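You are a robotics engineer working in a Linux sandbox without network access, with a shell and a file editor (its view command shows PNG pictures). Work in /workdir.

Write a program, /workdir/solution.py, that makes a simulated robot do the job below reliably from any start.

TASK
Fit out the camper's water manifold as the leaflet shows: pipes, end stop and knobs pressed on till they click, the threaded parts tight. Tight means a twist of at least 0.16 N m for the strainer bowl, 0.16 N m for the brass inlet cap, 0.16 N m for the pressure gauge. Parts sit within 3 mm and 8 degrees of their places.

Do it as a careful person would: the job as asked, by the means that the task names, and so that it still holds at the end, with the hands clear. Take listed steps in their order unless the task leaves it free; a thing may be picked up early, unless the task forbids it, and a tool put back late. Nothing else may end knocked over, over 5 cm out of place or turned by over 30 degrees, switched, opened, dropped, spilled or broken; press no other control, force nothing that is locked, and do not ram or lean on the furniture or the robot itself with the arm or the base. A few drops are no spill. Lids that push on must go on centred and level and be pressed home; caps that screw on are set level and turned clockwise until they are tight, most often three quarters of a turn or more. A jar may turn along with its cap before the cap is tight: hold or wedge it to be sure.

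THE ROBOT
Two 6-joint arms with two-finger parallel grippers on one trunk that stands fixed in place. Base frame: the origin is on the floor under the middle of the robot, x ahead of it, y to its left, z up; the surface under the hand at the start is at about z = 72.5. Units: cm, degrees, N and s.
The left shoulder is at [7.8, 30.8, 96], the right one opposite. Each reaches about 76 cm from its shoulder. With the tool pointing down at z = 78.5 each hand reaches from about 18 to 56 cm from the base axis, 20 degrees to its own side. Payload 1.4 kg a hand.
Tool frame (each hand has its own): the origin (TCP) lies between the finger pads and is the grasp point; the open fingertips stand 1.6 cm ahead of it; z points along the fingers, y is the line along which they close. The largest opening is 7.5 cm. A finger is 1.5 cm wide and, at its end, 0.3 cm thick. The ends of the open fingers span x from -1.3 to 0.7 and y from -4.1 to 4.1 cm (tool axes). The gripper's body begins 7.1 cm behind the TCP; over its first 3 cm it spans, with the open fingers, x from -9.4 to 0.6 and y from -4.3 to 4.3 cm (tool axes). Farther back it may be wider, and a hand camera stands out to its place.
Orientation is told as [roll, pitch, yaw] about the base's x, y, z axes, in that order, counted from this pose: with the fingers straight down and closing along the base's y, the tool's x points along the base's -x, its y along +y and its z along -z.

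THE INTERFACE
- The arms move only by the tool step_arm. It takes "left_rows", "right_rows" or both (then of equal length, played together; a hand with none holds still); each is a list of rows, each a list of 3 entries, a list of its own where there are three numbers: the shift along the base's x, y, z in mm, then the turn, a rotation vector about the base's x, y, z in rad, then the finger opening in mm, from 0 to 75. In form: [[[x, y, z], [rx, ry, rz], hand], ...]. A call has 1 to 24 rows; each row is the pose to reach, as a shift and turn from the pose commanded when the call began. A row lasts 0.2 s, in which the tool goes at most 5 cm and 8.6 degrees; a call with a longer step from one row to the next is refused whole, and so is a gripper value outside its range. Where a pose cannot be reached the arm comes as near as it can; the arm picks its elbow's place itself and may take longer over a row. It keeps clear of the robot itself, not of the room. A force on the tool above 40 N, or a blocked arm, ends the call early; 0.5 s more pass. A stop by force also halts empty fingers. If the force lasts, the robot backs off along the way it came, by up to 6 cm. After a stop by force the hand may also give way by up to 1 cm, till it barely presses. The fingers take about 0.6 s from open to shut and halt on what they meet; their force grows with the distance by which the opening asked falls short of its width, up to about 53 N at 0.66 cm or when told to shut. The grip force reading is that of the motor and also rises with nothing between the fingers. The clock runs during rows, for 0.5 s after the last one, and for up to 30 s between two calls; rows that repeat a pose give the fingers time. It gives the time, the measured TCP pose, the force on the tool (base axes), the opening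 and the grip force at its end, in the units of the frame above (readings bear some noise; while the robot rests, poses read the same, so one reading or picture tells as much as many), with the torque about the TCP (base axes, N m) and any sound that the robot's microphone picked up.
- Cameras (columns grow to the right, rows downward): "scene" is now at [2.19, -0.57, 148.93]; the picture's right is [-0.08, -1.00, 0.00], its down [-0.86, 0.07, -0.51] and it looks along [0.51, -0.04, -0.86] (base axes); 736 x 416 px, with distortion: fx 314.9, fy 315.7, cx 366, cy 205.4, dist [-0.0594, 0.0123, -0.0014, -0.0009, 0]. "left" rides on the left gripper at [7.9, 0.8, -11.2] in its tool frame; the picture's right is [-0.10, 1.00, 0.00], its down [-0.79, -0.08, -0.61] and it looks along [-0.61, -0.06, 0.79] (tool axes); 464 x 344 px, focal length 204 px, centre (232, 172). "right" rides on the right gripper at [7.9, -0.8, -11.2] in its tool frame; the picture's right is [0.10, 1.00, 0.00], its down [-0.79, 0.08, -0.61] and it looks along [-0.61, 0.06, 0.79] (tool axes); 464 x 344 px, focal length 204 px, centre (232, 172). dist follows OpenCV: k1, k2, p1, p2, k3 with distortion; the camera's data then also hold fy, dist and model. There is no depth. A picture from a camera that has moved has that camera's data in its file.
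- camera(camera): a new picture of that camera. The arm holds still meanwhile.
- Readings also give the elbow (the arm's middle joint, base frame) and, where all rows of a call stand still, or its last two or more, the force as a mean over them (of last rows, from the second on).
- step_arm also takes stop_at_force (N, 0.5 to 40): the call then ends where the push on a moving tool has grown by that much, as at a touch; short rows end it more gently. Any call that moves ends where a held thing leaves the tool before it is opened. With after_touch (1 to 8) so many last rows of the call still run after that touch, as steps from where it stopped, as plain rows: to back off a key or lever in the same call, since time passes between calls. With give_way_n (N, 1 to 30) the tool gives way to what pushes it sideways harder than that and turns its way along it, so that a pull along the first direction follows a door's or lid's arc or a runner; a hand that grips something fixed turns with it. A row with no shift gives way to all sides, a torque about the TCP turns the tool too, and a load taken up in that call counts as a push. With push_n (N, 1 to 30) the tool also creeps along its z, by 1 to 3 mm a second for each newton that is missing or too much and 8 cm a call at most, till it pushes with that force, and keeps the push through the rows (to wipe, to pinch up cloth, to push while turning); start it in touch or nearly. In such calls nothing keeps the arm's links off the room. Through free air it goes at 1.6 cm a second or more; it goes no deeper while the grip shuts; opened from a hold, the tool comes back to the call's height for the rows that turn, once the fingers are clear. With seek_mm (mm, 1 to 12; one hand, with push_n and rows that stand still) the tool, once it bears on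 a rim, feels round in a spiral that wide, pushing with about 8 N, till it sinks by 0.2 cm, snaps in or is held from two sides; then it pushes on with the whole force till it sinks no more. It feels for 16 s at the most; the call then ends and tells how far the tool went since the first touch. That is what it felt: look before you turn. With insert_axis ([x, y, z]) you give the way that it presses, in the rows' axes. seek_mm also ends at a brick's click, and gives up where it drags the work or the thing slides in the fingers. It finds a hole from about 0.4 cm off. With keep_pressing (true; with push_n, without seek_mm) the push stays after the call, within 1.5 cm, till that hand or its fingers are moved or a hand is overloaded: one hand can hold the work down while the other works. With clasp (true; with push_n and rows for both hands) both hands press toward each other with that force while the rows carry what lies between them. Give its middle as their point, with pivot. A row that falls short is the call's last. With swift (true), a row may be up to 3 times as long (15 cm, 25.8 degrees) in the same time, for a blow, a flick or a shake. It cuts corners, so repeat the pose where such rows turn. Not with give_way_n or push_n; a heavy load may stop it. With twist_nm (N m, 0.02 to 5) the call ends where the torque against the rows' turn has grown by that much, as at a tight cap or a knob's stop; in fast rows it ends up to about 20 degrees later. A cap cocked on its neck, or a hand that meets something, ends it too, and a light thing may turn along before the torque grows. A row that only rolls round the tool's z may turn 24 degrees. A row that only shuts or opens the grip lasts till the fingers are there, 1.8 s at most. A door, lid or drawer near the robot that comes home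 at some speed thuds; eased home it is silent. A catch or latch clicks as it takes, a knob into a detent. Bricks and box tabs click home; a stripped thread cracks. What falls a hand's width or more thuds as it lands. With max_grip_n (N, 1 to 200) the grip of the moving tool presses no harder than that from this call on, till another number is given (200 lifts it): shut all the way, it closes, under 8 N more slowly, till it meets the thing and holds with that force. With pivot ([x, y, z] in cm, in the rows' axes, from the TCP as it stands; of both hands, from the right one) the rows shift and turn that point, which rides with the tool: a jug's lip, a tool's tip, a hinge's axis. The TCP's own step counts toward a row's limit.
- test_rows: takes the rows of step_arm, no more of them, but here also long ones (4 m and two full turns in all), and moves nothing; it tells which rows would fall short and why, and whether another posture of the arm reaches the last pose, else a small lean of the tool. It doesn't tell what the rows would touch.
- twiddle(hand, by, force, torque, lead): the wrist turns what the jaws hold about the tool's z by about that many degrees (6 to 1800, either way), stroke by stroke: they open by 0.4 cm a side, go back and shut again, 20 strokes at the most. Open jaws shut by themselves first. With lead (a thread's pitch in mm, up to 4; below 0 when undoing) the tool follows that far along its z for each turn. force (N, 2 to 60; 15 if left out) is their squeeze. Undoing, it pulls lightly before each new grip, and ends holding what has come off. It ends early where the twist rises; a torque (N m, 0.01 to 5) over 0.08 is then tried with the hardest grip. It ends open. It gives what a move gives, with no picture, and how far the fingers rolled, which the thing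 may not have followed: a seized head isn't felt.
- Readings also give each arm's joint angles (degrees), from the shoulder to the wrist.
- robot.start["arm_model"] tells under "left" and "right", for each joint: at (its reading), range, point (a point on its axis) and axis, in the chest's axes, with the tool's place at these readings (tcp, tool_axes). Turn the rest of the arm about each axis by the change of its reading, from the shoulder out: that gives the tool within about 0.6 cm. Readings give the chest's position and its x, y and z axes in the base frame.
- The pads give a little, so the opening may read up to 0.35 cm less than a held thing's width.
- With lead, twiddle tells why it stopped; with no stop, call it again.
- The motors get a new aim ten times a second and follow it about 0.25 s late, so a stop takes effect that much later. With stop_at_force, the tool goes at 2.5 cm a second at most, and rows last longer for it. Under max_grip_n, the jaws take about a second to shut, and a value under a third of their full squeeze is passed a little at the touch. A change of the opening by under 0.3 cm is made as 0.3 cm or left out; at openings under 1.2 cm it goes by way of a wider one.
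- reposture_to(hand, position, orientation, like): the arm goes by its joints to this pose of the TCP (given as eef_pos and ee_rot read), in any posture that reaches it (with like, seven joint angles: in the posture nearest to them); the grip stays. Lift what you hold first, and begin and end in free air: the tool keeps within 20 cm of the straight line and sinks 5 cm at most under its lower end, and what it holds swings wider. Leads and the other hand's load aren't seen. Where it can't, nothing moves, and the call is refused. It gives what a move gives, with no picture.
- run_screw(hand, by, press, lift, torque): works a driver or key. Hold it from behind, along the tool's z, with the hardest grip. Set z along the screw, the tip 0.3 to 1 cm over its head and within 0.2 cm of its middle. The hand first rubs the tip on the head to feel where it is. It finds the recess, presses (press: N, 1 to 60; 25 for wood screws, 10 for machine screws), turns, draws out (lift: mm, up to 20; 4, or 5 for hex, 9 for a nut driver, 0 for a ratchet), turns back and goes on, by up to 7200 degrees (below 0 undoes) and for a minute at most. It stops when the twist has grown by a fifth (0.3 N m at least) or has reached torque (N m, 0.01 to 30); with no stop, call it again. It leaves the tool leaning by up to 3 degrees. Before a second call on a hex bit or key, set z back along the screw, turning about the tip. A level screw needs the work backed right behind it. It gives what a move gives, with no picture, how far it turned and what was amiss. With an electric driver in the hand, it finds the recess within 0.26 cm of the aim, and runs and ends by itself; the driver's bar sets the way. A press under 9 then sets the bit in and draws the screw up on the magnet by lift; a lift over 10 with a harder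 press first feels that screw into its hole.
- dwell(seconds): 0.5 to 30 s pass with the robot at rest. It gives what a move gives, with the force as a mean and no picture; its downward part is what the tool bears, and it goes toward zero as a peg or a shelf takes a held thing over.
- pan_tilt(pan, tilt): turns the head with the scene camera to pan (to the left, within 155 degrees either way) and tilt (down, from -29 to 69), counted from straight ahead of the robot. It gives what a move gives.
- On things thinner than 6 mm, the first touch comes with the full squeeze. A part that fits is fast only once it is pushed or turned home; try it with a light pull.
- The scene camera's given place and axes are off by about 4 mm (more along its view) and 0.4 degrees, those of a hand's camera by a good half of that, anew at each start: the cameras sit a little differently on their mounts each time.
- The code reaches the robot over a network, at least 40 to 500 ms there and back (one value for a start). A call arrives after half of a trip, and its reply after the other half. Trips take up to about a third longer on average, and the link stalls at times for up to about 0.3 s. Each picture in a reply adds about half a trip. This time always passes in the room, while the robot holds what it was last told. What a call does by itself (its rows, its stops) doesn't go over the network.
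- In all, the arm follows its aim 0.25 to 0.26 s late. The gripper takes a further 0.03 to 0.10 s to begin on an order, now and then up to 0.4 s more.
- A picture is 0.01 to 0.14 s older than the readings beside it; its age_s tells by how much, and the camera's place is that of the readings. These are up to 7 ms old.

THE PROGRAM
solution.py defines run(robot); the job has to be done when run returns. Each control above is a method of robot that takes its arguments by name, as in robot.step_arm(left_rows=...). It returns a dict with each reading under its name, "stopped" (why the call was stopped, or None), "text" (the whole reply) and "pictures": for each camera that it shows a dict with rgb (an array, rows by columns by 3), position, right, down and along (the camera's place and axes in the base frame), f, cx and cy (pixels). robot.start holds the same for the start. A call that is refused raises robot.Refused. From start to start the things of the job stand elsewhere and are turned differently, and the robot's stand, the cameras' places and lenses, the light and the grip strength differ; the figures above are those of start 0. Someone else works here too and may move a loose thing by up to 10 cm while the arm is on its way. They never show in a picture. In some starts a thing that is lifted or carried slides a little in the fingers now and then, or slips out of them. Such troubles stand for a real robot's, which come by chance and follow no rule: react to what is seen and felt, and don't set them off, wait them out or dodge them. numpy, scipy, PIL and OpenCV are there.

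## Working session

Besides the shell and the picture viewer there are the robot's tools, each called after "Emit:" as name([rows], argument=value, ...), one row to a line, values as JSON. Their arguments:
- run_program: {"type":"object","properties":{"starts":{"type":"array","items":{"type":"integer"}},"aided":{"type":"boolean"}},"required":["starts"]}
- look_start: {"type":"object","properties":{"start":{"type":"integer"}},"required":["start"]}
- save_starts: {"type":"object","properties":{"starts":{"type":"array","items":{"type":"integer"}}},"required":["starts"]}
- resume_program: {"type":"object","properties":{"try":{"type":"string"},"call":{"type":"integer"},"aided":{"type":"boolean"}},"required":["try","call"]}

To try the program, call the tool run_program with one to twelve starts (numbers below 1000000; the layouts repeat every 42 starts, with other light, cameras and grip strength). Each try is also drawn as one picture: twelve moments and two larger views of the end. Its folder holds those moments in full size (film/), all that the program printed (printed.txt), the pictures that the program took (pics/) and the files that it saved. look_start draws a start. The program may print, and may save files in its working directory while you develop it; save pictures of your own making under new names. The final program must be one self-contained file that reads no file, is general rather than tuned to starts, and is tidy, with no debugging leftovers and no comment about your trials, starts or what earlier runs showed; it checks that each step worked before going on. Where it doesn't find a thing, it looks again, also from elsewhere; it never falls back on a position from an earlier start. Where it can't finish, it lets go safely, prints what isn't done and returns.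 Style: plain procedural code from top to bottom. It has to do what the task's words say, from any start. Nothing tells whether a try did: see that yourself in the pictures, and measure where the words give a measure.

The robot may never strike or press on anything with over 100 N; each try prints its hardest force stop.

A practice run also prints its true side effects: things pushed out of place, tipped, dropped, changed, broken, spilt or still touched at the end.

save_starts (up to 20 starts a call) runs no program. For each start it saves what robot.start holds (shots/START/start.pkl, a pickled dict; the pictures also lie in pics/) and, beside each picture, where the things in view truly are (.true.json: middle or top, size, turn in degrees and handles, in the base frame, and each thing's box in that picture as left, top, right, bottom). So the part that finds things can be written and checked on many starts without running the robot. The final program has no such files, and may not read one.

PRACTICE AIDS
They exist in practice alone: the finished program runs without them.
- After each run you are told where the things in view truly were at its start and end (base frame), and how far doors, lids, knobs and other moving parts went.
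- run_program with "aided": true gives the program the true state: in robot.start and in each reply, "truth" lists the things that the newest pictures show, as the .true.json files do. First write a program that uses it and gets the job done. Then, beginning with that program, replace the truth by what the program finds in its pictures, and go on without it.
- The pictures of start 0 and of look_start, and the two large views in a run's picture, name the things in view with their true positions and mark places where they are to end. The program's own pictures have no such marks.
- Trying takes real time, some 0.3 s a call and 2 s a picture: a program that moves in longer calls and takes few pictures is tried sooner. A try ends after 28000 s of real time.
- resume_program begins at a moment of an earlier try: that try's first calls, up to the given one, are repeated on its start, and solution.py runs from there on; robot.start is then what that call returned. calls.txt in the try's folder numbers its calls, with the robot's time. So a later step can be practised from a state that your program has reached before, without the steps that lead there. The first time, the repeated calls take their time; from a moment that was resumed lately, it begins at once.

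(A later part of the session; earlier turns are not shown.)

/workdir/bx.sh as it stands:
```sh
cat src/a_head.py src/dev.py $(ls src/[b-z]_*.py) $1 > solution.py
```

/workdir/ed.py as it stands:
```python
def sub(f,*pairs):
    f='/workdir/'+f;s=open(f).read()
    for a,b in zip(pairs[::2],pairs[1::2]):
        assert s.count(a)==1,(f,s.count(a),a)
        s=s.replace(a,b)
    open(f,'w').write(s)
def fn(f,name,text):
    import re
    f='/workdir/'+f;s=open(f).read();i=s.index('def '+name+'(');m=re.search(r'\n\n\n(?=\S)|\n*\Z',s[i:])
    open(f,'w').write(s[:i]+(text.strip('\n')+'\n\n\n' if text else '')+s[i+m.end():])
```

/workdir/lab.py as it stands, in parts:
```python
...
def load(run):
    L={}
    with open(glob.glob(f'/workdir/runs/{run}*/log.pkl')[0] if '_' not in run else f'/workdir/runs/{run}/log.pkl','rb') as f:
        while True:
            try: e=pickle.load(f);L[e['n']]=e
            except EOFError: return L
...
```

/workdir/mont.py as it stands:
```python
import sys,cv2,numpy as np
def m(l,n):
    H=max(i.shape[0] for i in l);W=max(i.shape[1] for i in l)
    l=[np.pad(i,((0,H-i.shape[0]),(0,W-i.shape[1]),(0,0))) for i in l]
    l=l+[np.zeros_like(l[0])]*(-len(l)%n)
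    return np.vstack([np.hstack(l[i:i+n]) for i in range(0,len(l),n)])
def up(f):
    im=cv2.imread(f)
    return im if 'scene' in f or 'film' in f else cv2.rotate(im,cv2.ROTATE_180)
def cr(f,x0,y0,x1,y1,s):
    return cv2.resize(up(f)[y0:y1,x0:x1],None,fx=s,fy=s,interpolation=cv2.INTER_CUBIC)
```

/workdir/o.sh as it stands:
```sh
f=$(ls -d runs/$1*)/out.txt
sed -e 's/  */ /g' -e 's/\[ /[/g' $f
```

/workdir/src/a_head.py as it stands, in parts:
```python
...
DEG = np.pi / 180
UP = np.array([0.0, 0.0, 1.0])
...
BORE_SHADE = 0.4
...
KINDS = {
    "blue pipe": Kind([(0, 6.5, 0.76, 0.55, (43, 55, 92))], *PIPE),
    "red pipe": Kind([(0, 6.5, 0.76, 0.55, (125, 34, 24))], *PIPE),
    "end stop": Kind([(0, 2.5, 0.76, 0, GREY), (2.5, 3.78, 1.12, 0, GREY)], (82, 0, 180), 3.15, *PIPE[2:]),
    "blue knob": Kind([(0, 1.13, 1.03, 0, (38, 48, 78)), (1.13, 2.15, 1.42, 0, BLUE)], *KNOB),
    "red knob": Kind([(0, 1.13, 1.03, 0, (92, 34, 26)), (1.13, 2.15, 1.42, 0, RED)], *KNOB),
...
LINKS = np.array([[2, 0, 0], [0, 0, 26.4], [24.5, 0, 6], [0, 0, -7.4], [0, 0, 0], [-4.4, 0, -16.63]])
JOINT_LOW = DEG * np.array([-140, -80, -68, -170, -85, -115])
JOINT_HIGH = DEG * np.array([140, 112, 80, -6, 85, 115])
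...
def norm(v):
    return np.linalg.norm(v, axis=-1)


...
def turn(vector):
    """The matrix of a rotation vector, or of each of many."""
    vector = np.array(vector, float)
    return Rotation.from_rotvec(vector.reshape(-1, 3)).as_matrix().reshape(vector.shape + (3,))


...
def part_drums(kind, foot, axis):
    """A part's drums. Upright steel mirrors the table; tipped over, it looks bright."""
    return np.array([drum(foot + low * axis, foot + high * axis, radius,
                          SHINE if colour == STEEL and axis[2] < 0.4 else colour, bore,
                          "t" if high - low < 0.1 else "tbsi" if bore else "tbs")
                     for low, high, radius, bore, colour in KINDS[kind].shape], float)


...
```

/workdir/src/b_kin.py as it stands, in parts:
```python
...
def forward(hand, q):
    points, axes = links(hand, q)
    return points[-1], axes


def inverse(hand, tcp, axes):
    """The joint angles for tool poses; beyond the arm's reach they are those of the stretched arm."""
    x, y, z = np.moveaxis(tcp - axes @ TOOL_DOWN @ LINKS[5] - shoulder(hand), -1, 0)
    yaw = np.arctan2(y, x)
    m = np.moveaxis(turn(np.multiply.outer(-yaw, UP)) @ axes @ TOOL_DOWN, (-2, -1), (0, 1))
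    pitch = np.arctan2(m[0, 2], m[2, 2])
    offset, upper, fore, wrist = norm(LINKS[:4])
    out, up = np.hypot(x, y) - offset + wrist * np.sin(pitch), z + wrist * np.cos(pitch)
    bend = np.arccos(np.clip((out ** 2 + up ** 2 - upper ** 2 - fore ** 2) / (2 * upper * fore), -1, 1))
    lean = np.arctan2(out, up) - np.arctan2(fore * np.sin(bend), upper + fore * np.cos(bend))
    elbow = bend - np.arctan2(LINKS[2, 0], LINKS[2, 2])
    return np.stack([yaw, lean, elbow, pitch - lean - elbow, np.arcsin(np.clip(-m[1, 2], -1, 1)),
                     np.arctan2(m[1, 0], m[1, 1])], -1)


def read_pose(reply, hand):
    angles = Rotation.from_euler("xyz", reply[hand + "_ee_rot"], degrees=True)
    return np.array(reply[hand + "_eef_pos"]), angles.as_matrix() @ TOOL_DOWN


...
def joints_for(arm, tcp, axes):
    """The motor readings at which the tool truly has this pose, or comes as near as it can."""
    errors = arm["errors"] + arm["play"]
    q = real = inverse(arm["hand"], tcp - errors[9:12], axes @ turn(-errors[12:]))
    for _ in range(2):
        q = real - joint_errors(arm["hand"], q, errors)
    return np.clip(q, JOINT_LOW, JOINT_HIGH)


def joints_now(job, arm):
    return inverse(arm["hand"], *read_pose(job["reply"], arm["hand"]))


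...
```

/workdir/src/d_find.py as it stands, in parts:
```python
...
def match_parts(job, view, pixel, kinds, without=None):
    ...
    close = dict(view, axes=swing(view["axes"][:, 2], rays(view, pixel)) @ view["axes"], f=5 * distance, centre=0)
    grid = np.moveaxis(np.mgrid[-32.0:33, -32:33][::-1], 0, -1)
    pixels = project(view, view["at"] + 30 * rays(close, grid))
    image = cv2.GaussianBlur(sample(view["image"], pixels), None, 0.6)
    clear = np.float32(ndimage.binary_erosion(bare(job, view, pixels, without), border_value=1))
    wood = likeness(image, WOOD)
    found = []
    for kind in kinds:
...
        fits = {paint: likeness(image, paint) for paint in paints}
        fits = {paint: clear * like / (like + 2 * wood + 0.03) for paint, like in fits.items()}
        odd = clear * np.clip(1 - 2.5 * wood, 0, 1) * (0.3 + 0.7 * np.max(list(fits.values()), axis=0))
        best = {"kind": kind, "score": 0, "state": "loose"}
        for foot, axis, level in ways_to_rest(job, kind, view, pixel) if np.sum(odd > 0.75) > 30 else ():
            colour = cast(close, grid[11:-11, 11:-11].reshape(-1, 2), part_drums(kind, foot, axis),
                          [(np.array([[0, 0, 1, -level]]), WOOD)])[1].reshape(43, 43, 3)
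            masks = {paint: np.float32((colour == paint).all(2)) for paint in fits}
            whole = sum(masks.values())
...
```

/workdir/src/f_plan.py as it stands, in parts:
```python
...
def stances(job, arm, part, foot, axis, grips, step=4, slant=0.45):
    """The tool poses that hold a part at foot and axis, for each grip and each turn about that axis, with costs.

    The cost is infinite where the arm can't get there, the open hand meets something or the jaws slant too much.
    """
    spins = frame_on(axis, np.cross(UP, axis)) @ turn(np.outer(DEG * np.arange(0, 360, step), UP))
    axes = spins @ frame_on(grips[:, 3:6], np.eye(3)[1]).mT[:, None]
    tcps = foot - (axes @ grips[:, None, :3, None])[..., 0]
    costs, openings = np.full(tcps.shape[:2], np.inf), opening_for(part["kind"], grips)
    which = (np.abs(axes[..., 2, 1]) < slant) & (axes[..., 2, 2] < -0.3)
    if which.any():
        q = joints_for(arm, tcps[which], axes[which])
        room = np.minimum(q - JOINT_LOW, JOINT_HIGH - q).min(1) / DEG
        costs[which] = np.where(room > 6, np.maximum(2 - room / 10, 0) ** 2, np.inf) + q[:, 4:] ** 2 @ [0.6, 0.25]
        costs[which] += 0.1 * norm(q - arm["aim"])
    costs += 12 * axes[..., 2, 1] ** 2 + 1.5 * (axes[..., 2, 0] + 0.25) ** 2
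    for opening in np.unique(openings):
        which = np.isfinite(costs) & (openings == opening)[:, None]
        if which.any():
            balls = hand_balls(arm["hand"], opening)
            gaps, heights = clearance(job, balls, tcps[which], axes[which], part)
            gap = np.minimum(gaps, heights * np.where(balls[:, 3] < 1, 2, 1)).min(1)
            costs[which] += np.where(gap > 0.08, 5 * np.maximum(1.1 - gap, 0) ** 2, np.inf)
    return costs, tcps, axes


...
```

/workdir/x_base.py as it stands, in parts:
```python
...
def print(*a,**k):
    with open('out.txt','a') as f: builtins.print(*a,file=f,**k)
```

```bash
cd /workdir && export OMP_NUM_THREADS=1 && python - <<'E'
from ed import *
sub('src/d_find.py',
'''        shape = KINDS[kind].shape
        paints = [row[4] for row in shape] + [tuple(BORE_SHADE * np.array(row[4])) for row in shape if row[3]]
''','''        drums = np.vstack([part_drums(kind, 0 * UP, axis) for axis in (UP, -UP)])
        paints = {tuple(paint) for paint in np.vstack([drums[:, 8:11], BORE_SHADE * drums[drums[:, 7] > 0, 8:11]])}
''')
E
cat t7.py | head -40; timeout 500 python t7.py 3; sh bx.sh; python -c "import solution"
```

```text
from lab import *
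ims=[];E=[];J={}
for s in (3,37,24,4,18,11,33,36,8,14):
    L=load(f'014_start{s}');e=[e for e in L.values() if e['cam']=='scene'][int(sys.argv[1])];T=layout(s);t0=time.time()
    job,v=first_survey(e['pic']);J[s]=job,v;out=[];D=[]
    for p in job['parts']:
        t=min([t for t in T if NAMES.get(t['name'])==p['kind']],key=lambda t:norm(middle_of(p)-t['centre']));d=middle_of(p)-t['centre'];D.append(d)
        rival=max([f['score'] for f in FOUND if f['score']>0 and f['kind']!=p['kind'] and norm(middle_of(f)-middle_of(p))<2.5]+[0])
        tl=np.arccos(p['axis'][2])/DEG
        if p["score"]<.55 or p["score"]-rival<.15 or abs(tl-t["tilt"])>10 or norm(d)>3: out.append(f"{p['kind'].split()[-1][:3]} {p['score']*100:.0f}/{rival*100:.0f}"+(f" TILT {tl:.0f}/{t['tilt']}" if abs(tl-t['tilt'])>10 else '')+(' WRONG' if norm(d)>3 else ''))
    D=np.array(D);print(s,f'{time.time()-t0:.1f}s',missing_kinds(job),'board' in job,np.median(D,0)[:2],'dev',np.abs(D-np.median(D,0)).max(0)[:2],*out)
pickle.dump(J,open('tmp/J.pkl','wb'))
Traceback (most recent call last):
  File "/workdir/t7.py", line 4, in <module>
    L=load(f'014_start{s}');e=[e for e in L.values() if e['cam']=='scene'][int(sys.argv[1])];T=layout(s);t0=time.time()
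                              ~~~~~~~~~~~~~~~~~~~~~~~~~~~~~~~~~~~~~~~~~~~~^^^^^^^^^^^^^^^^^^
IndexError: list index out of range
```

```bash
cd /workdir && export OMP_NUM_THREADS=1 && timeout 500 python t7.py 0
```

```text
3 8.9s [] True [-0.53 -0.7 ] dev [1.36 0.21] gau 77/56 TILT 0/46 scr 50/51 pip 47/34 pip 46/35
37 11.0s [] True [0.11 0.71] dev [0.58 0.61] sto 69/60 scr 68/55 pip 48/35 pip 46/37 gau 43/44 TILT 46/92
24 7.8s [] True [-0.06  0.46] dev [0.53 0.21] sto 70/57 pip 68/54 scr 64/56 pip 52/34 pip 50/33
4 7.6s [] True [ 0.18 -0.19] dev [0.59 0.23] scr 58/44 pip 53/33 pip 48/33
18 8.4s [] True [-0.2   0.03] dev [0.2  0.17] sto 73/58 pip 65/52 pip 63/55
11 8.3s [] True [0.14 0.31] dev [0.32 0.2 ] pip 70/55 sto 69/62 scr 55/43 pip 50/37 pip 48/37
33 10.6s [] True [-0.21  0.34] dev [0.23 0.18] scr 74/60 sto 71/57 pip 64/55 pip 54/32 pip 54/29
36 9.5s [] True [1.06 0.34] dev [0.34 0.14] sto 70/62
8 8.2s [] True [-0.01  0.06] dev [0.38 0.18] sto 71/59 scr 64/55 pip 50/32 pip 49/35
14 9.3s [] True [-0.34  0.08] dev [0.41 0.17] pip 66/53 scr 64/54 pip 53/33
```

Emit:
run_program(starts=[14], aided=true)

```text
start 14: the program ran to its end; ended at 189 s after 65 calls; force stops 1, the hardest at 40 N; side effects: wm pipe0 is still touched; wm panel is still touched; picture: runs/017_start14/film.png
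truly, at the start (base frame, cm): strainer screen middle [55.8, 38.2, 74.3], turned -65.0 degrees; blue pipe middle [48.6, -13.8, 76.3], turned -93.0 degrees; blue valve knob middle [50.8, 30.8, 73.6], turned 108.0 degrees; blue pipe middle [53.9, -14.1, 76.3], turned -93.0 degrees; blue valve knob middle [61.7, 36.4, 73.6], turned 57.0 degrees; red pipe middle [48.2, -20.4, 76.3], turned -93.0 degrees; red valve knob middle [66.9, 20.3, 73.6], turned -5.0 degrees; red pipe middle [53.6, -20.7, 76.3], turned -93.0 degrees; red valve knob middle [42.0, 42.2, 73.6], turned 116.0 degrees; end stop middle [46.1, -36.0, 73.5], turned -177.0 degrees; strainer bowl middle [44.0, 34.4, 74.7], turned 141.0 degrees; brass inlet cap middle [38.0, 16.8, 73.2], turned 64.0 degrees; pressure gauge middle [65.5, -27.9, 74.2], turned 161.0 degrees; pump head middle [42.5, -55.0, 75.0], turned -90.0 degrees; furred valve plate middle [54.5, -56.0, 73.1], turned -90.0 degrees
truly, at the end (base frame, cm): strainer screen middle [55.8, 38.2, 74.3], turned -65.0 degrees; blue pipe middle [38.8, -0.5, 74.7], turned -76.0 degrees; blue valve knob middle [50.8, 30.8, 73.6], turned 108.0 degrees; blue pipe middle [49.3, -11.3, 76.3], turned -102.0 degrees; blue valve knob middle [61.7, 36.4, 73.6], turned 57.0 degrees; red pipe middle [42.7, -16.7, 76.3], turned -102.0 degrees; red valve knob middle [66.9, 20.3, 73.6], turned -5.0 degrees; red pipe middle [47.9, -17.8, 76.3], turned -102.0 degrees; red valve knob middle [42.0, 42.2, 73.6], turned 116.0 degrees; end stop middle [58.2, -5.6, 78.0], turned 173.0 degrees; strainer bowl middle [44.0, 34.4, 74.7], turned 141.0 degrees; brass inlet cap middle [38.0, 16.8, 73.2], turned 64.0 degrees; pressure gauge middle [65.5, -27.9, 74.2],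 turned 161.0 degrees; manifold panel middle [54.3, 8.0, 75.4], turned -90.0 degrees; parts board middle [48.6, -14.5, 73.5], turned -102.0 degrees; pump head middle [42.5, -55.0, 75.0], turned -90.0 degrees
Starting over on a part, since the left arm was stopped: stopped in row 10 (left hand): the arm was blocked; the commanded pose is now the measured one.
Giving up, since the left arm was stopped: stopped in row 3 (left hand): the force on the tool passed its limit at 40 N (the readings are from after the stop); the commanded pose is now the measured one.
Not done: the blue pipe.
Not done: the blue pipe.
Not done: the red pipe.
Not done: the red pipe.
Not done: the red knob.
Not done: the red knob.
Not done: the blue knob.
Not done: the blue knob.
Not done: the screen.
Not done: the bowl.
Not done: the gauge.
Not done: the cap.
```

```bash
cd /workdir && sh o.sh 017 | cut -c1-330
```

```text
[3] panel 0.92 [53.98 7.99 73.14] [0.13 -0.12 -0.3 ]
[3] leaflet 0.79 [18.5 -2.5 0. ] 6.0
[3] SURVEY [] 14 [53.18 -17.31 72.5 ]
[6] lens 0.88 [0.22 0.02 -0.3 0. 0. 0. ]
[7] locate left 0.07 30 drift [0. 0. 0.]
[11] CALIB left [-0.04 -1.58 0.26 2.08 0.36 -1.31 0.1 0.23 0.46] [1.04 -0.07 0.06]
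[16] lens 0.98 [0.04 -0.34 -0.31 0. 0. 0. ]
[17] locate right 0.14 52 drift [0. 0. -0.]
[21] CALIB right [0.25 -2.13 -0.26 -0.95 -1.08 0.13 0.14 0.26 0.49] [-0.43 0.32 0.08]
[21] PLAN ('end stop', 4.0, -13.5) right phi 64 y -0.0 pad 0.3 pick 1.5 total 10.33 from [44.24 -37.1 ] to None
[24] sight end stop foot [-9.66 -45.27 0.78] ax [0.67 0.73 0.14] 0.75 0.8 | err mm [-5.2 1. 0.4] tilt 81 71.9 yaw -177.0
[28] low end stop foot [-9.65 -45.25 0.87] ax [0.66 0.74 0.13] 0.73 off [-0.08 0.1 -0.15] | err mm [-5.2 1.3 1.2] tilt 81 71.9 yaw -177.0
[29] grasp 2.12 2.24
[34] load end stop foot [3.61 -13.64 9.39] ax [4.1 0.4] 0.87 slid [1.3 0.17 -1.6 ] | err mm [-2.8 -0.4 -0.2] tilt 1 81.9 yaw 173.0
[36] load end stop foot [3.96 -13.62 5.99] ax [-1.1 0.1] 0.88 slid [1.02 0.22 -1.16] | err mm [-3. -0.3 -0.2] tilt 5 78.4 yaw 173.0
[39] entered 2 [-0.93 -0.59 -8.33]
[45] >> {} ['heard: snap'] [57.51, -5.85, 78.77] F [2.4, 0.8, 12.7] M [-0.13, -0.01, -0.17] w 2.12 58.2
[45] pressed 15.0 1 [-4.54 -1.64 -6.94] [2.4, 0.8, 12.7]
[49] SITS end stop foot [3.94 -13.63 3.71] ax [-8.7 0.2] 0.4 [0.8 -0.88 1.12] | err mm [-6.2 -0.5 0.8] tilt 0 76.1 yaw 173.0
[49] PLAN ('blue pipe', 4.0, 5.5) left phi 28 y -0.0 pad 0.0 pick 0.67 total 2.58 from [48.12 -13.72] to None
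[55] sight blue pipe foot [-5.75 -21.71 0.59] ax [0.2 0.1] 0.69 0.94 | err mm [-4.1 0.7 0.4] tilt 0 73.1 yaw -93.0
[57] settle [-3.82 1.87 -8.71]
[59] low blue pipe foot [-5.68 -21.75 0.58] ax [0. 0.1] 0.89 off [0.02 0.06 0.21] | err mm [-3.5 0.3 0.3] tilt 0 73.1 yaw -93.0
[60] grasp 1.48 1.52
[61] >> {} ['stopped in row 10 (left hand): the arm was blocked C=M'] [47.07, -13.68, 79.53] F [-1.4, 0.8, 3.1] M [0.13, -0.07, 0.01] w 1.46 57.8
[61] SETBACK the left arm was stopped: stopped in row 10 (left hand): the arm was blocked; the commanded pose is now the measured one
[64] >> {} ['stopped in row 3 (left hand): the force on the tool passed its limit at 40 N (the readings are from after the stop) C=M'] [40.72, -1.12, 76.31] F [4.2, -0.7, 1.8] M [-0.05, -0.3, 0.19] w 1.48 58.0
```

View /workdir/runs/017_start14/film.png

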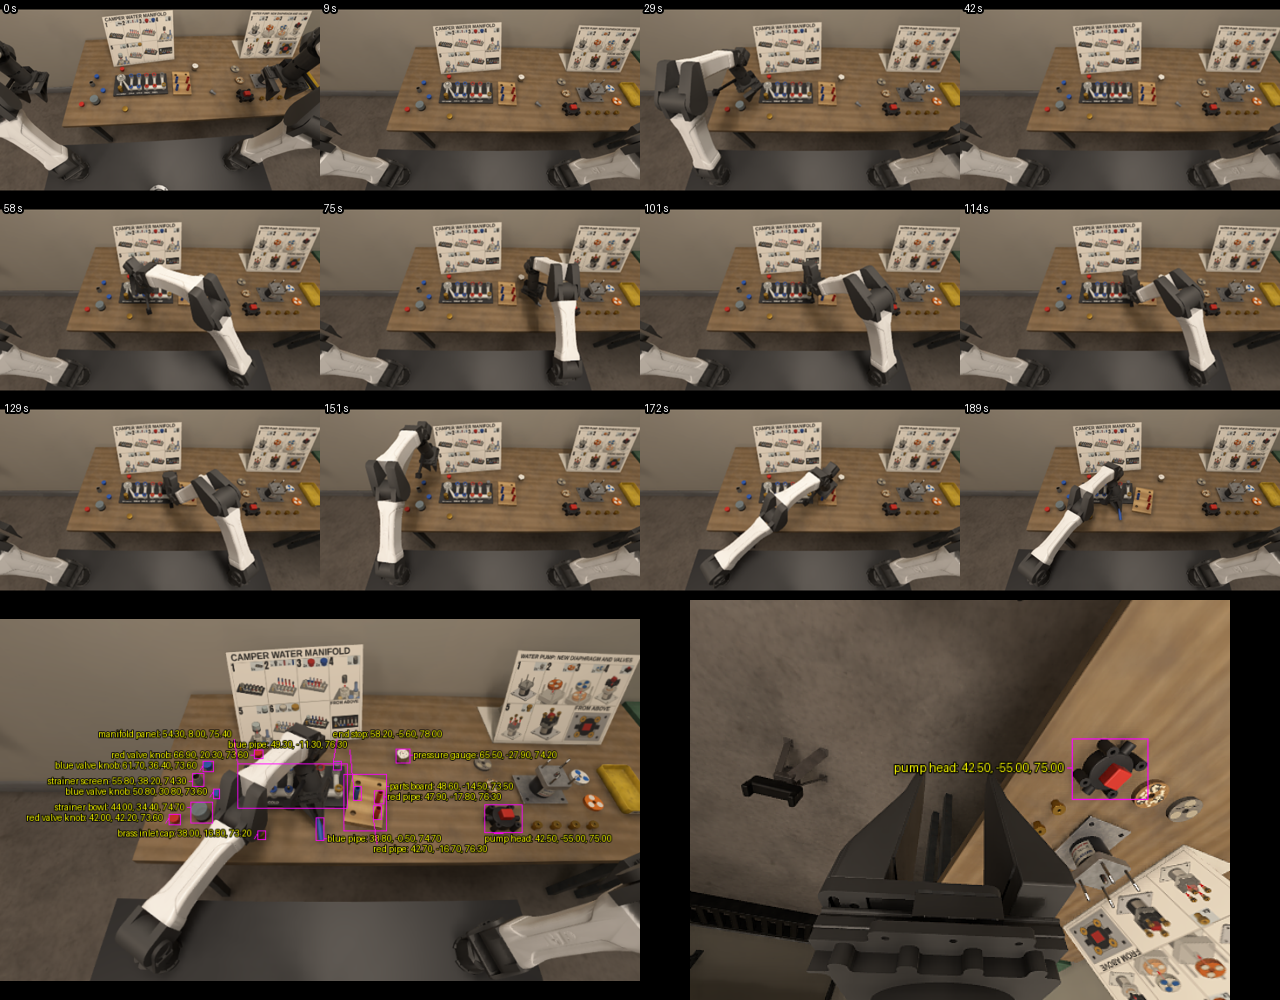

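```bash
cd /workdir && export OMP_NUM_THREADS=1 && cat t3.py | head -12; cat > mv.py <<'E'
from lab import *
def moves(run):
    M={}
    with open(glob.glob(f'/workdir/runs/{run}*/moves.pkl')[0],'rb') as f:
        while True:
            try: e=pickle.load(f);M[e['n']]=e
            except EOFError: return M
if __name__=='__main__':
    M=moves(sys.argv[1])
    for n in range(int(sys.argv[2]),int(sys.argv[3])+1):
        if n in M:
            e=M[n];r=e['r'];h=e['hand'];q=inverse(h,*read_pose(r,h))
            T=[(t['centre'],t['tilt']) for t in r.get('truth',[]) if any(a in t['name'] for a in sys.argv[4:]) and norm(np.array(t['centre'])-r[h+'_eef_pos'])<(6 if t['size'][0]<5 else 40)]
            print(n,h[0],round(r['time_s']),'aim',forward(h,e['aim'])[0],'read',r[h+'_eef_pos'],'q',(q/DEG).round(0),'dq',((q-e['aim'])/DEG).round(1),'F',r[h+'_contact_force'],r[h+'_width'],*T)
E
python mv.py 017 52 65 "blue pipe" board | sed -e 's/  */ /g'; python mv.py 017 36 48 "end stop" | sed -e 's/  */ /g'; sed -n 55,70p runs/017*/calls.txt | cut -c1-200
```

```text
from lab import *
def moves(run):
    L={}
    with open(glob.glob(f'/workdir/runs/{run}*/moves.pkl')[0],'rb') as f:
        while True:
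            try: e=pickle.load(f);L[e['n']]=e
            except EOFError: return L
if __name__=='__main__':
  M=moves('009')
  for n in [141]+list(range(97,104))+list(range(125,131))+[39,67,185,303,401,402]:
    e=M[n];h=e['hand'];qa=inverse(h,*e['aim']);q=inverse(h,*read_pose(e['r'],h));p,R=forward(h,q)
    J=np.array([np.r_[(forward(h,q+d)[0]-p)/100,turn_vector(forward(h,q+d)[1]@R.T)]*1e5 for d in np.eye(6)*1e-5]).T
52 l 151 aim [57.92 24.91 90.8 ] read [57.68, 25.49, 91.13] q [ -5. 49. -40. -31. -0. 2.] dq [ 0.7 -0.6 0.3 0.6 -0.3 -0.1] F [-8.4, 0.5, -2.4] 2.96
53 l 156 aim [ 47.55 -14.4 84.46] read [47.59, -14.15, 83.74] q [-47. 71. -62. -40. 0. 3.] dq [ 0.2 1. -0.7 0.5 -0.1 0.2] F [3.0, -2.7, 0.6] 2.96 ([53.7, -17.4, 73.5], 0)
54 l 161 aim [ 47.55 -14.4 84.46] read [47.76, -14.33, 84.88] q [-47. 70. -62. -40. 0. 2.] dq [ 0.2 -0.2 -0.4 0.2 -0. 0. ] F [-5.2, 6.1, -0.2] 2.96 ([53.7, -17.4, 73.5], 0)
56 l 163 aim [ 46.25 -12.84 78.72] read [45.74, -12.45, 77.67] q [-47. 78. -64. -37. 0. 2.] dq [-0.2 -1.1 4.4 -1.9 0.4 0.5] F [-4.9, 4.5, -0.6] 2.96 ([48.6, -13.8, 76.3], 0) ([53.7, -17.4, 73.5], 0)
57 l 168 aim [ 48.2 -14.91 79.57] read [47.81, -14.73, 78.67] q [-47. 75. -59. -47. -0. 2.] dq [-0.2 -0.4 2.6 -1.4 0. -0.1] F [-1.5, 1.3, -1.1] 2.96 ([48.6, -13.8, 76.3], 0) ([53.7, -17.4, 73.5], 0)
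58 l 172 aim [ 48.2 -14.91 79.57] read [48.32, -15.05, 79.85] q [-47. 77. -64. -44. -0. 2.] dq [ 0. 1. -2.6 1.4 -0.1 -0.1] F [1.8, -2.3, -1.6] 2.96 ([48.6, -13.8, 76.3], 0) ([53.7, -17.4, 73.5], 0)
60 l 174 aim [ 48.25 -14.97 79.68] read [48.28, -15.09, 79.87] q [-47. 77. -64. -44. -0. 2.] dq [-0. 0.6 -1.6 0.9 -0.2 -0. ] F [3.7, -4.9, 1.1] 1.48 ([48.6, -13.9, 76.4], 1) ([53.8, -17.4, 73.5], 0)
61 l 177 aim [ 46.49 -13.09 78.73] read [47.07, -13.68, 79.53] q [-47. 80. -72. -35. -0. 2.] dq [ 0. 1.5 -4.4 0.9 0.1 0. ] F [-1.4, 0.8, 3.1] 1.46 ([47.0, -12.1, 76.4], 4) ([52.0, -15.8, 73.5], 0)
62 l 183 aim [39.06 -3.36 78.38] read [40.28, -4.64, 78.2] q [-42. 78. -66. -12. -8. 6.] dq [-0.3 -1.2 1.9 -5.2 0.3 -0.3] F [5.0, -3.9, 3.3] 1.46 ([39.3, -2.9, 75.6], 31) ([48.6, -14.5, 73.5], 0)
63 l 188 aim [35.06 2.87 71.59] read [39.53, -0.5, 76.14] q [-30. 82. -59. -10. -30. 15.] dq [-0. -5.7 -4.3 -4.2 -3.1 -1.8] F [2.5, -3.2, 16.9] 1.48 ([37.8, -0.2, 75.2], 61) ([48.6, -14.5, 73.5], 0)
64 l 189 aim [35.1 3.5 71.27] read [40.72, -1.12, 76.31] q [-30. 82. -61. -12. -30. 17.] dq [-0.3 -6.6 -4.9 -7.2 -4.3 -0.8] F [4.2, -0.7, 1.8] 1.48 ([38.8, -0.5, 74.7], 61) ([48.6, -14.5, 73.5], 0)
37 r 112 aim [57.92 -5.68 81.09] read [57.93, -5.69, 81.24] q [ 31. 47. 14. -125. -25. -13.] dq [-0.1 -0.3 0.3 -0.3 0.4 0.1] F [-1.8, -0.2, 0.0] 2.12 ([58.2, -5.5, 79.9], 4)
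38 r 114 aim [57.46 -5.91 80.2 ] read [57.75, -5.69, 80.93] q [ 32. 48. 14. -126. -26. -13.] dq [ 0. -0.4 0.3 -1.8 -0.1 -0.3] F [0.9, 0.3, 0.9] 2.12 ([58.1, -5.6, 79.6], 4)
39 r 117 aim [57.56 -5.93 79.89] read [57.87, -5.73, 80.42] q [ 31. 48. 13. -124. -26. -13.] dq [ 0. -0.2 -0.5 -0.1 -0.1 -0.2] F [-0.3, -0.1, 1.3] 2.12 ([58.2, -5.6, 79.1], 3)
40 r 119 aim [56.69 -6.3 77.27] read [57.78, -5.71, 79.56] q [ 31. 50. 14. -127. -25. -13.] dq [-0.1 -1.4 -0.1 -2.8 0. -0.1] F [-0.5, -1.0, 0.5] 2.12 ([58.1, -5.5, 78.3], 4)
41 r 121 aim [55.38 -6.97 75.16] read [57.72, -5.73, 79.32] q [ 31. 50. 14. -127. -25. -13.] dq [-0.1 -2.1 -0.8 -5.6 -0.4 -0.1] F [1.2, 0.0, 4.6] 2.12 ([58.1, -5.6, 78.1], 4)
42 r 123 aim [53.96 -7.7 73.17] read [57.7, -5.72, 79.23] q [ 31. 50. 14. -127. -25. -13.] dq [-0.1 -3.1 -1.6 -7.8 -0.7 0. ] F [0.2, -1.4, 6.3] 2.12 ([58.1, -5.6, 78.1], 4)
43 r 125 aim [52.45 -8.49 71.28] read [57.59, -5.79, 79.06] q [ 31. 50. 14. -127. -25. -13.] dq [ -0.1 -4. -2. -10.6 -1.2 -0. ] F [1.1, 0.3, 7.5] 2.12 ([58.1, -5.6, 78.1], 4)
44 r 127 aim [50.85 -9.33 69.51] read [57.51, -5.77, 78.92] q [ 31. 50. 14. -127. -25. -13.] dq [ -0. -4.9 -2.6 -13.4 -1.6 -0.2] F [3.4, 0.8, 8.8] 2.12 ([58.1, -5.6, 78.1], 4)
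45 r 129 aim [ 49.18 -10.22 67.87] read [57.51, -5.85, 78.77] q [ 31. 51. 14. -127. -25. -13.] dq [ -0.1 -5.8 -3.3 -15.9 -1.8 -0.1] F [2.4, 0.8, 12.7] 2.12 ([58.1, -5.6, 78.0], 1)
46 r 132 aim [57.9 -5.69 79.46] read [57.89, -5.79, 79.42] q [ 31. 50. 14. -127. -25. -13.] dq [-0.2 -0.1 0.3 -0.1 0.4 -0.2] F [0.5, 0.2, 0.6] 2.12 ([58.1, -5.6, 78.0], 0)
47 r 133 aim [57.9 -5.69 79.46] read [57.88, -5.77, 79.41] q [ 31. 50. 14. -127. -26. -13.] dq [-0.2 -0.1 0.3 -0.1 0.4 -0.2] F [1.0, -0.4, 0.2] 3.83 ([58.2, -5.6, 78.0], 0)
48 r 136 aim [57.93 -5.66 82.99] read [57.86, -5.75, 82.58] q [ 31. 45. 14. -122. -26. -13.] dq [-0. 0.4 0. 0. -0.1 -0.1] F [0.3, 0.6, 0.1] 3.83 ([58.2, -5.6, 78.0], 0)
55 160.9 s step_arm
56 161.1 s camera
57 162.7 s step_arm
58 167.8 s step_arm
59 172.2 s step_arm
60 172.4 s camera
61 174.0 s step_arm
62 177.2 s step_arm
63 182.8 s step_arm
64 188.1 s step_arm
65 189.2 s step_arm
```

```bash
cd /workdir && export OMP_NUM_THREADS=1 && python - <<'E'
from ed import *
sub('src/b_kin.py',
'''def inverse(hand, tcp, axes):''','''def inverse(hand, tcp, axes, least_bend=0):''',
'''(2 * upper * fore), -1, 1))''','''(2 * upper * fore), -1, np.cos(least_bend)))''',
'''axes @ turn(-errors[12:]))
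''','''axes @ turn(-errors[12:]), 10 * DEG + max(errors[2], 0))
''',
'''def joints_now(''','''def reach_to_spare(q):
    return norm(LINKS[1:3]).sum() * (1 - np.cos((q[..., 2] + np.arctan2(LINKS[2, 0], LINKS[2, 2])) / 2))


def joints_now(''')
sub('src/a_head.py','[-140, -80, -68,','[-140, -80, -76,')
sub('src/f_plan.py',
'''        q = joints_for(arm, tcps[which], axes[which])
        room = np.minimum(q - JOINT_LOW, JOINT_HIGH - q).min(1) / DEG
        costs[which] = np.where(room > 6, np.maximum(2 - room / 10, 0) ** 2, np.inf) + q[:, 4:] ** 2 @ [0.6, 0.25]
        costs[which] += 0.1 * norm(q - arm["aim"])
''','''        q, lifted = [joints_for(arm, tcps[which] + height * UP, axes[which]) for height in (0, 3)]
        room = np.minimum(q - JOINT_LOW, JOINT_HIGH - q).min(1) / DEG
        spare = np.minimum(reach_to_spare(q), reach_to_spare(lifted))
        costs[which] = np.where((room > 6) & (spare > 0.45), np.maximum(2 - room / 10, 0) ** 2, np.inf)
        costs[which] += 0.7 * np.maximum(3 - spare, 0) ** 2 + q[:, 4:] ** 2 @ [0.6, 0.25] + 0.1 * norm(q - arm["aim"])
''')
E
cat t13.py; sh bx.sh
```

```text
from lab import *
J={}
for s in map(int,sys.argv[1:]):
    L=load(f'014_start{s}');e=[e for e in L.values() if e['cam']=='scene'][0];T=layout(s);VERB[0]=0
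    job,v=first_survey(e['pic']);b=[(t['centre'][:2],t['yaw']) for t in T if t['name']=='parts board'];off=true_parts(s,job,v)[1]
    print(s,missing_kinds(job),len(job['clutter']),'board',b and ((job['board'][0]-off)[:2]-b[0][0],round((turn_vector(job['board'][1])[2]/DEG-b[0][1])%180-90)))
    start=pickle.load(open(f'shots/{s}/start.pkl','rb'));job['arms']={h:new_arm(start,h) for h in SIDE};out=[];t0=time.time()
    for seat in sum(STEPS,[]):
        try:
            part,arm,g,place=plan(job,loose_parts(job,seat[0]),seat);out.append(f"{seat[0].split()[-1][:3]}:{arm['hand'][0]}{np.arctan2(-g[3],-g[5])/DEG:.0f}"+('E' if g[4] else '')+('*' if place else ''))
        except Setback: out.append(seat[0]+':NONE');part=loose_parts(job,seat[0])[0]
        part.update(state='seated',foot=seat_place(job,seat,KINDS[seat[0]].home),axis=UP)
        if KINDS[seat[0]].joint=='thread':
            arm,g,st=plan_strokes(job,part,seat);out.append(f"({arm['hand'][0]}{np.arctan2(-g[3],-g[5])/DEG:.0f} arc {4*len(st)-4})")
    print('  ',*out,f'{time.time()-t0:.0f}s')
```

Emit:
run_program(starts=[14,0], aided=true)

```text
start 14: the program ran to its end; ended at 2121 s after 748 calls; force stops 0; side effects: none; picture: runs/018_start14/film.png
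truly, at the start (base frame, cm): strainer screen middle [55.8, 38.2, 74.3], turned -65.0 degrees; blue pipe middle [48.6, -13.8, 76.3], turned -93.0 degrees; blue valve knob middle [50.8, 30.8, 73.6], turned 108.0 degrees; blue pipe middle [53.9, -14.1, 76.3], turned -93.0 degrees; blue valve knob middle [61.7, 36.4, 73.6], turned 57.0 degrees; red pipe middle [48.2, -20.4, 76.3], turned -93.0 degrees; red valve knob middle [66.9, 20.3, 73.6], turned -5.0 degrees; red pipe middle [53.6, -20.7, 76.3], turned -93.0 degrees; red valve knob middle [42.0, 42.2, 73.6], turned 116.0 degrees; end stop middle [46.1, -36.0, 73.5], turned -177.0 degrees; strainer bowl middle [44.0, 34.4, 74.7], turned 141.0 degrees; brass inlet cap middle [38.0, 16.8, 73.2], turned 64.0 degrees; pressure gauge middle [65.5, -27.9, 74.2], turned 161.0 degrees; pump head middle [42.5, -55.0, 75.0], turned -90.0 degrees; furred valve plate middle [54.5, -56.0, 73.1], turned -90.0 degrees
truly, at the end (base frame, cm): strainer screen middle [56.7, 20.0, 78.5], turned -86.0 degrees; blue pipe middle [57.0, 13.7, 79.4], turned -63.0 degrees; blue valve knob middle [49.1, 9.2, 78.4], turned 4.0 degrees; blue pipe middle [56.9, 9.0, 79.4], turned -73.0 degrees; blue valve knob middle [49.2, 13.9, 78.4], turned 1.0 degrees; red pipe middle [56.8, -0.4, 79.4], turned -75.0 degrees; red valve knob middle [49.1, 4.5, 78.4], turned -42.0 degrees; red pipe middle [56.9, 4.3, 79.4], turned -68.0 degrees; red valve knob middle [49.0, -0.2, 78.4], turned 60.0 degrees; end stop middle [56.7, -5.3, 78.0], turned -163.0 degrees; strainer bowl middle [56.7, 20.1, 78.9], turned 141.0 degrees; brass inlet cap middle [49.0, 20.2, 77.5], turned 86.0 degrees; pressure gauge middle [48.9, -5.6, 79.2], turned -152.0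 degrees; pump head middle [42.5, -55.0, 75.0], turned -90.0 degrees

start 0: the program ran to its end; ended at 371 s after 144 calls; force stops 0; side effects: wm stop is still touched; picture: runs/018_start0/film.png
truly, at the start (base frame, cm): strainer screen middle [57.3, 30.2, 74.3], turned -94.0 degrees; blue pipe middle [41.6, -29.5, 76.3], turned -91.0 degrees; blue valve knob middle [42.0, 17.3, 73.6], turned 163.0 degrees; blue pipe middle [47.0, -29.5, 76.3], turned -91.0 degrees; blue valve knob middle [43.2, 26.9, 73.6], turned -168.0 degrees; red pipe middle [41.5, -36.1, 76.3], turned -91.0 degrees; red valve knob middle [35.1, 10.2, 73.6], turned 39.0 degrees; red pipe middle [46.9, -36.1, 76.3], turned -91.0 degrees; red valve knob middle [48.9, 23.5, 73.6], turned -159.0 degrees; strainer bowl middle [56.9, 16.8, 74.7], turned -18.0 degrees; brass inlet cap middle [33.6, -6.8, 73.2], turned -131.0 degrees; pressure gauge middle [34.3, -27.0, 74.2], turned 2.0 degrees; parts board middle [47.0, -32.8, 73.5], turned -91.0 degrees; manifold panel middle [49.3, -7.0, 75.4], turned -90.0 degrees
truly, at the end (base frame, cm): strainer screen middle [57.3, 30.2, 74.3], turned -94.0 degrees; blue pipe middle [41.6, -29.5, 76.3], turned -91.0 degrees; blue valve knob middle [42.0, 17.3, 73.6], turned 163.0 degrees; blue pipe middle [47.0, -29.5, 76.3], turned -91.0 degrees; blue valve knob middle [43.2, 26.9, 73.6], turned -168.0 degrees; red pipe middle [41.5, -36.1, 76.3], turned -91.0 degrees; red pipe middle [46.9, -36.1, 76.3], turned -91.0 degrees; red valve knob middle [48.9, 23.5, 73.6], turned -159.0 degrees; end stop middle [34.4, 26.8, 78.4], turned 111.0 degrees; strainer bowl middle [56.9, 16.8, 74.7], turned -18.0 degrees;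 pressure gauge middle [34.3, -27.0, 74.2], turned 2.0 degrees; manifold panel middle [49.3, -7.0, 75.4], turned -90.0 degrees
Starting over on a part, since the end stop would not go onto its seat.
Giving up, since the end stop is no longer in the hand as it was gripped.
Not done: the end stop.
Not done: the blue pipe.
Not done: the blue pipe.
Not done: the red pipe.
Not done: the red pipe.
Not done: the red knob.
Not done: the red knob.
Not done: the blue knob.
Not done: the blue knob.
Not done: the screen.
Not done: the bowl.
Not done: the gauge.
Not done: the cap.
```

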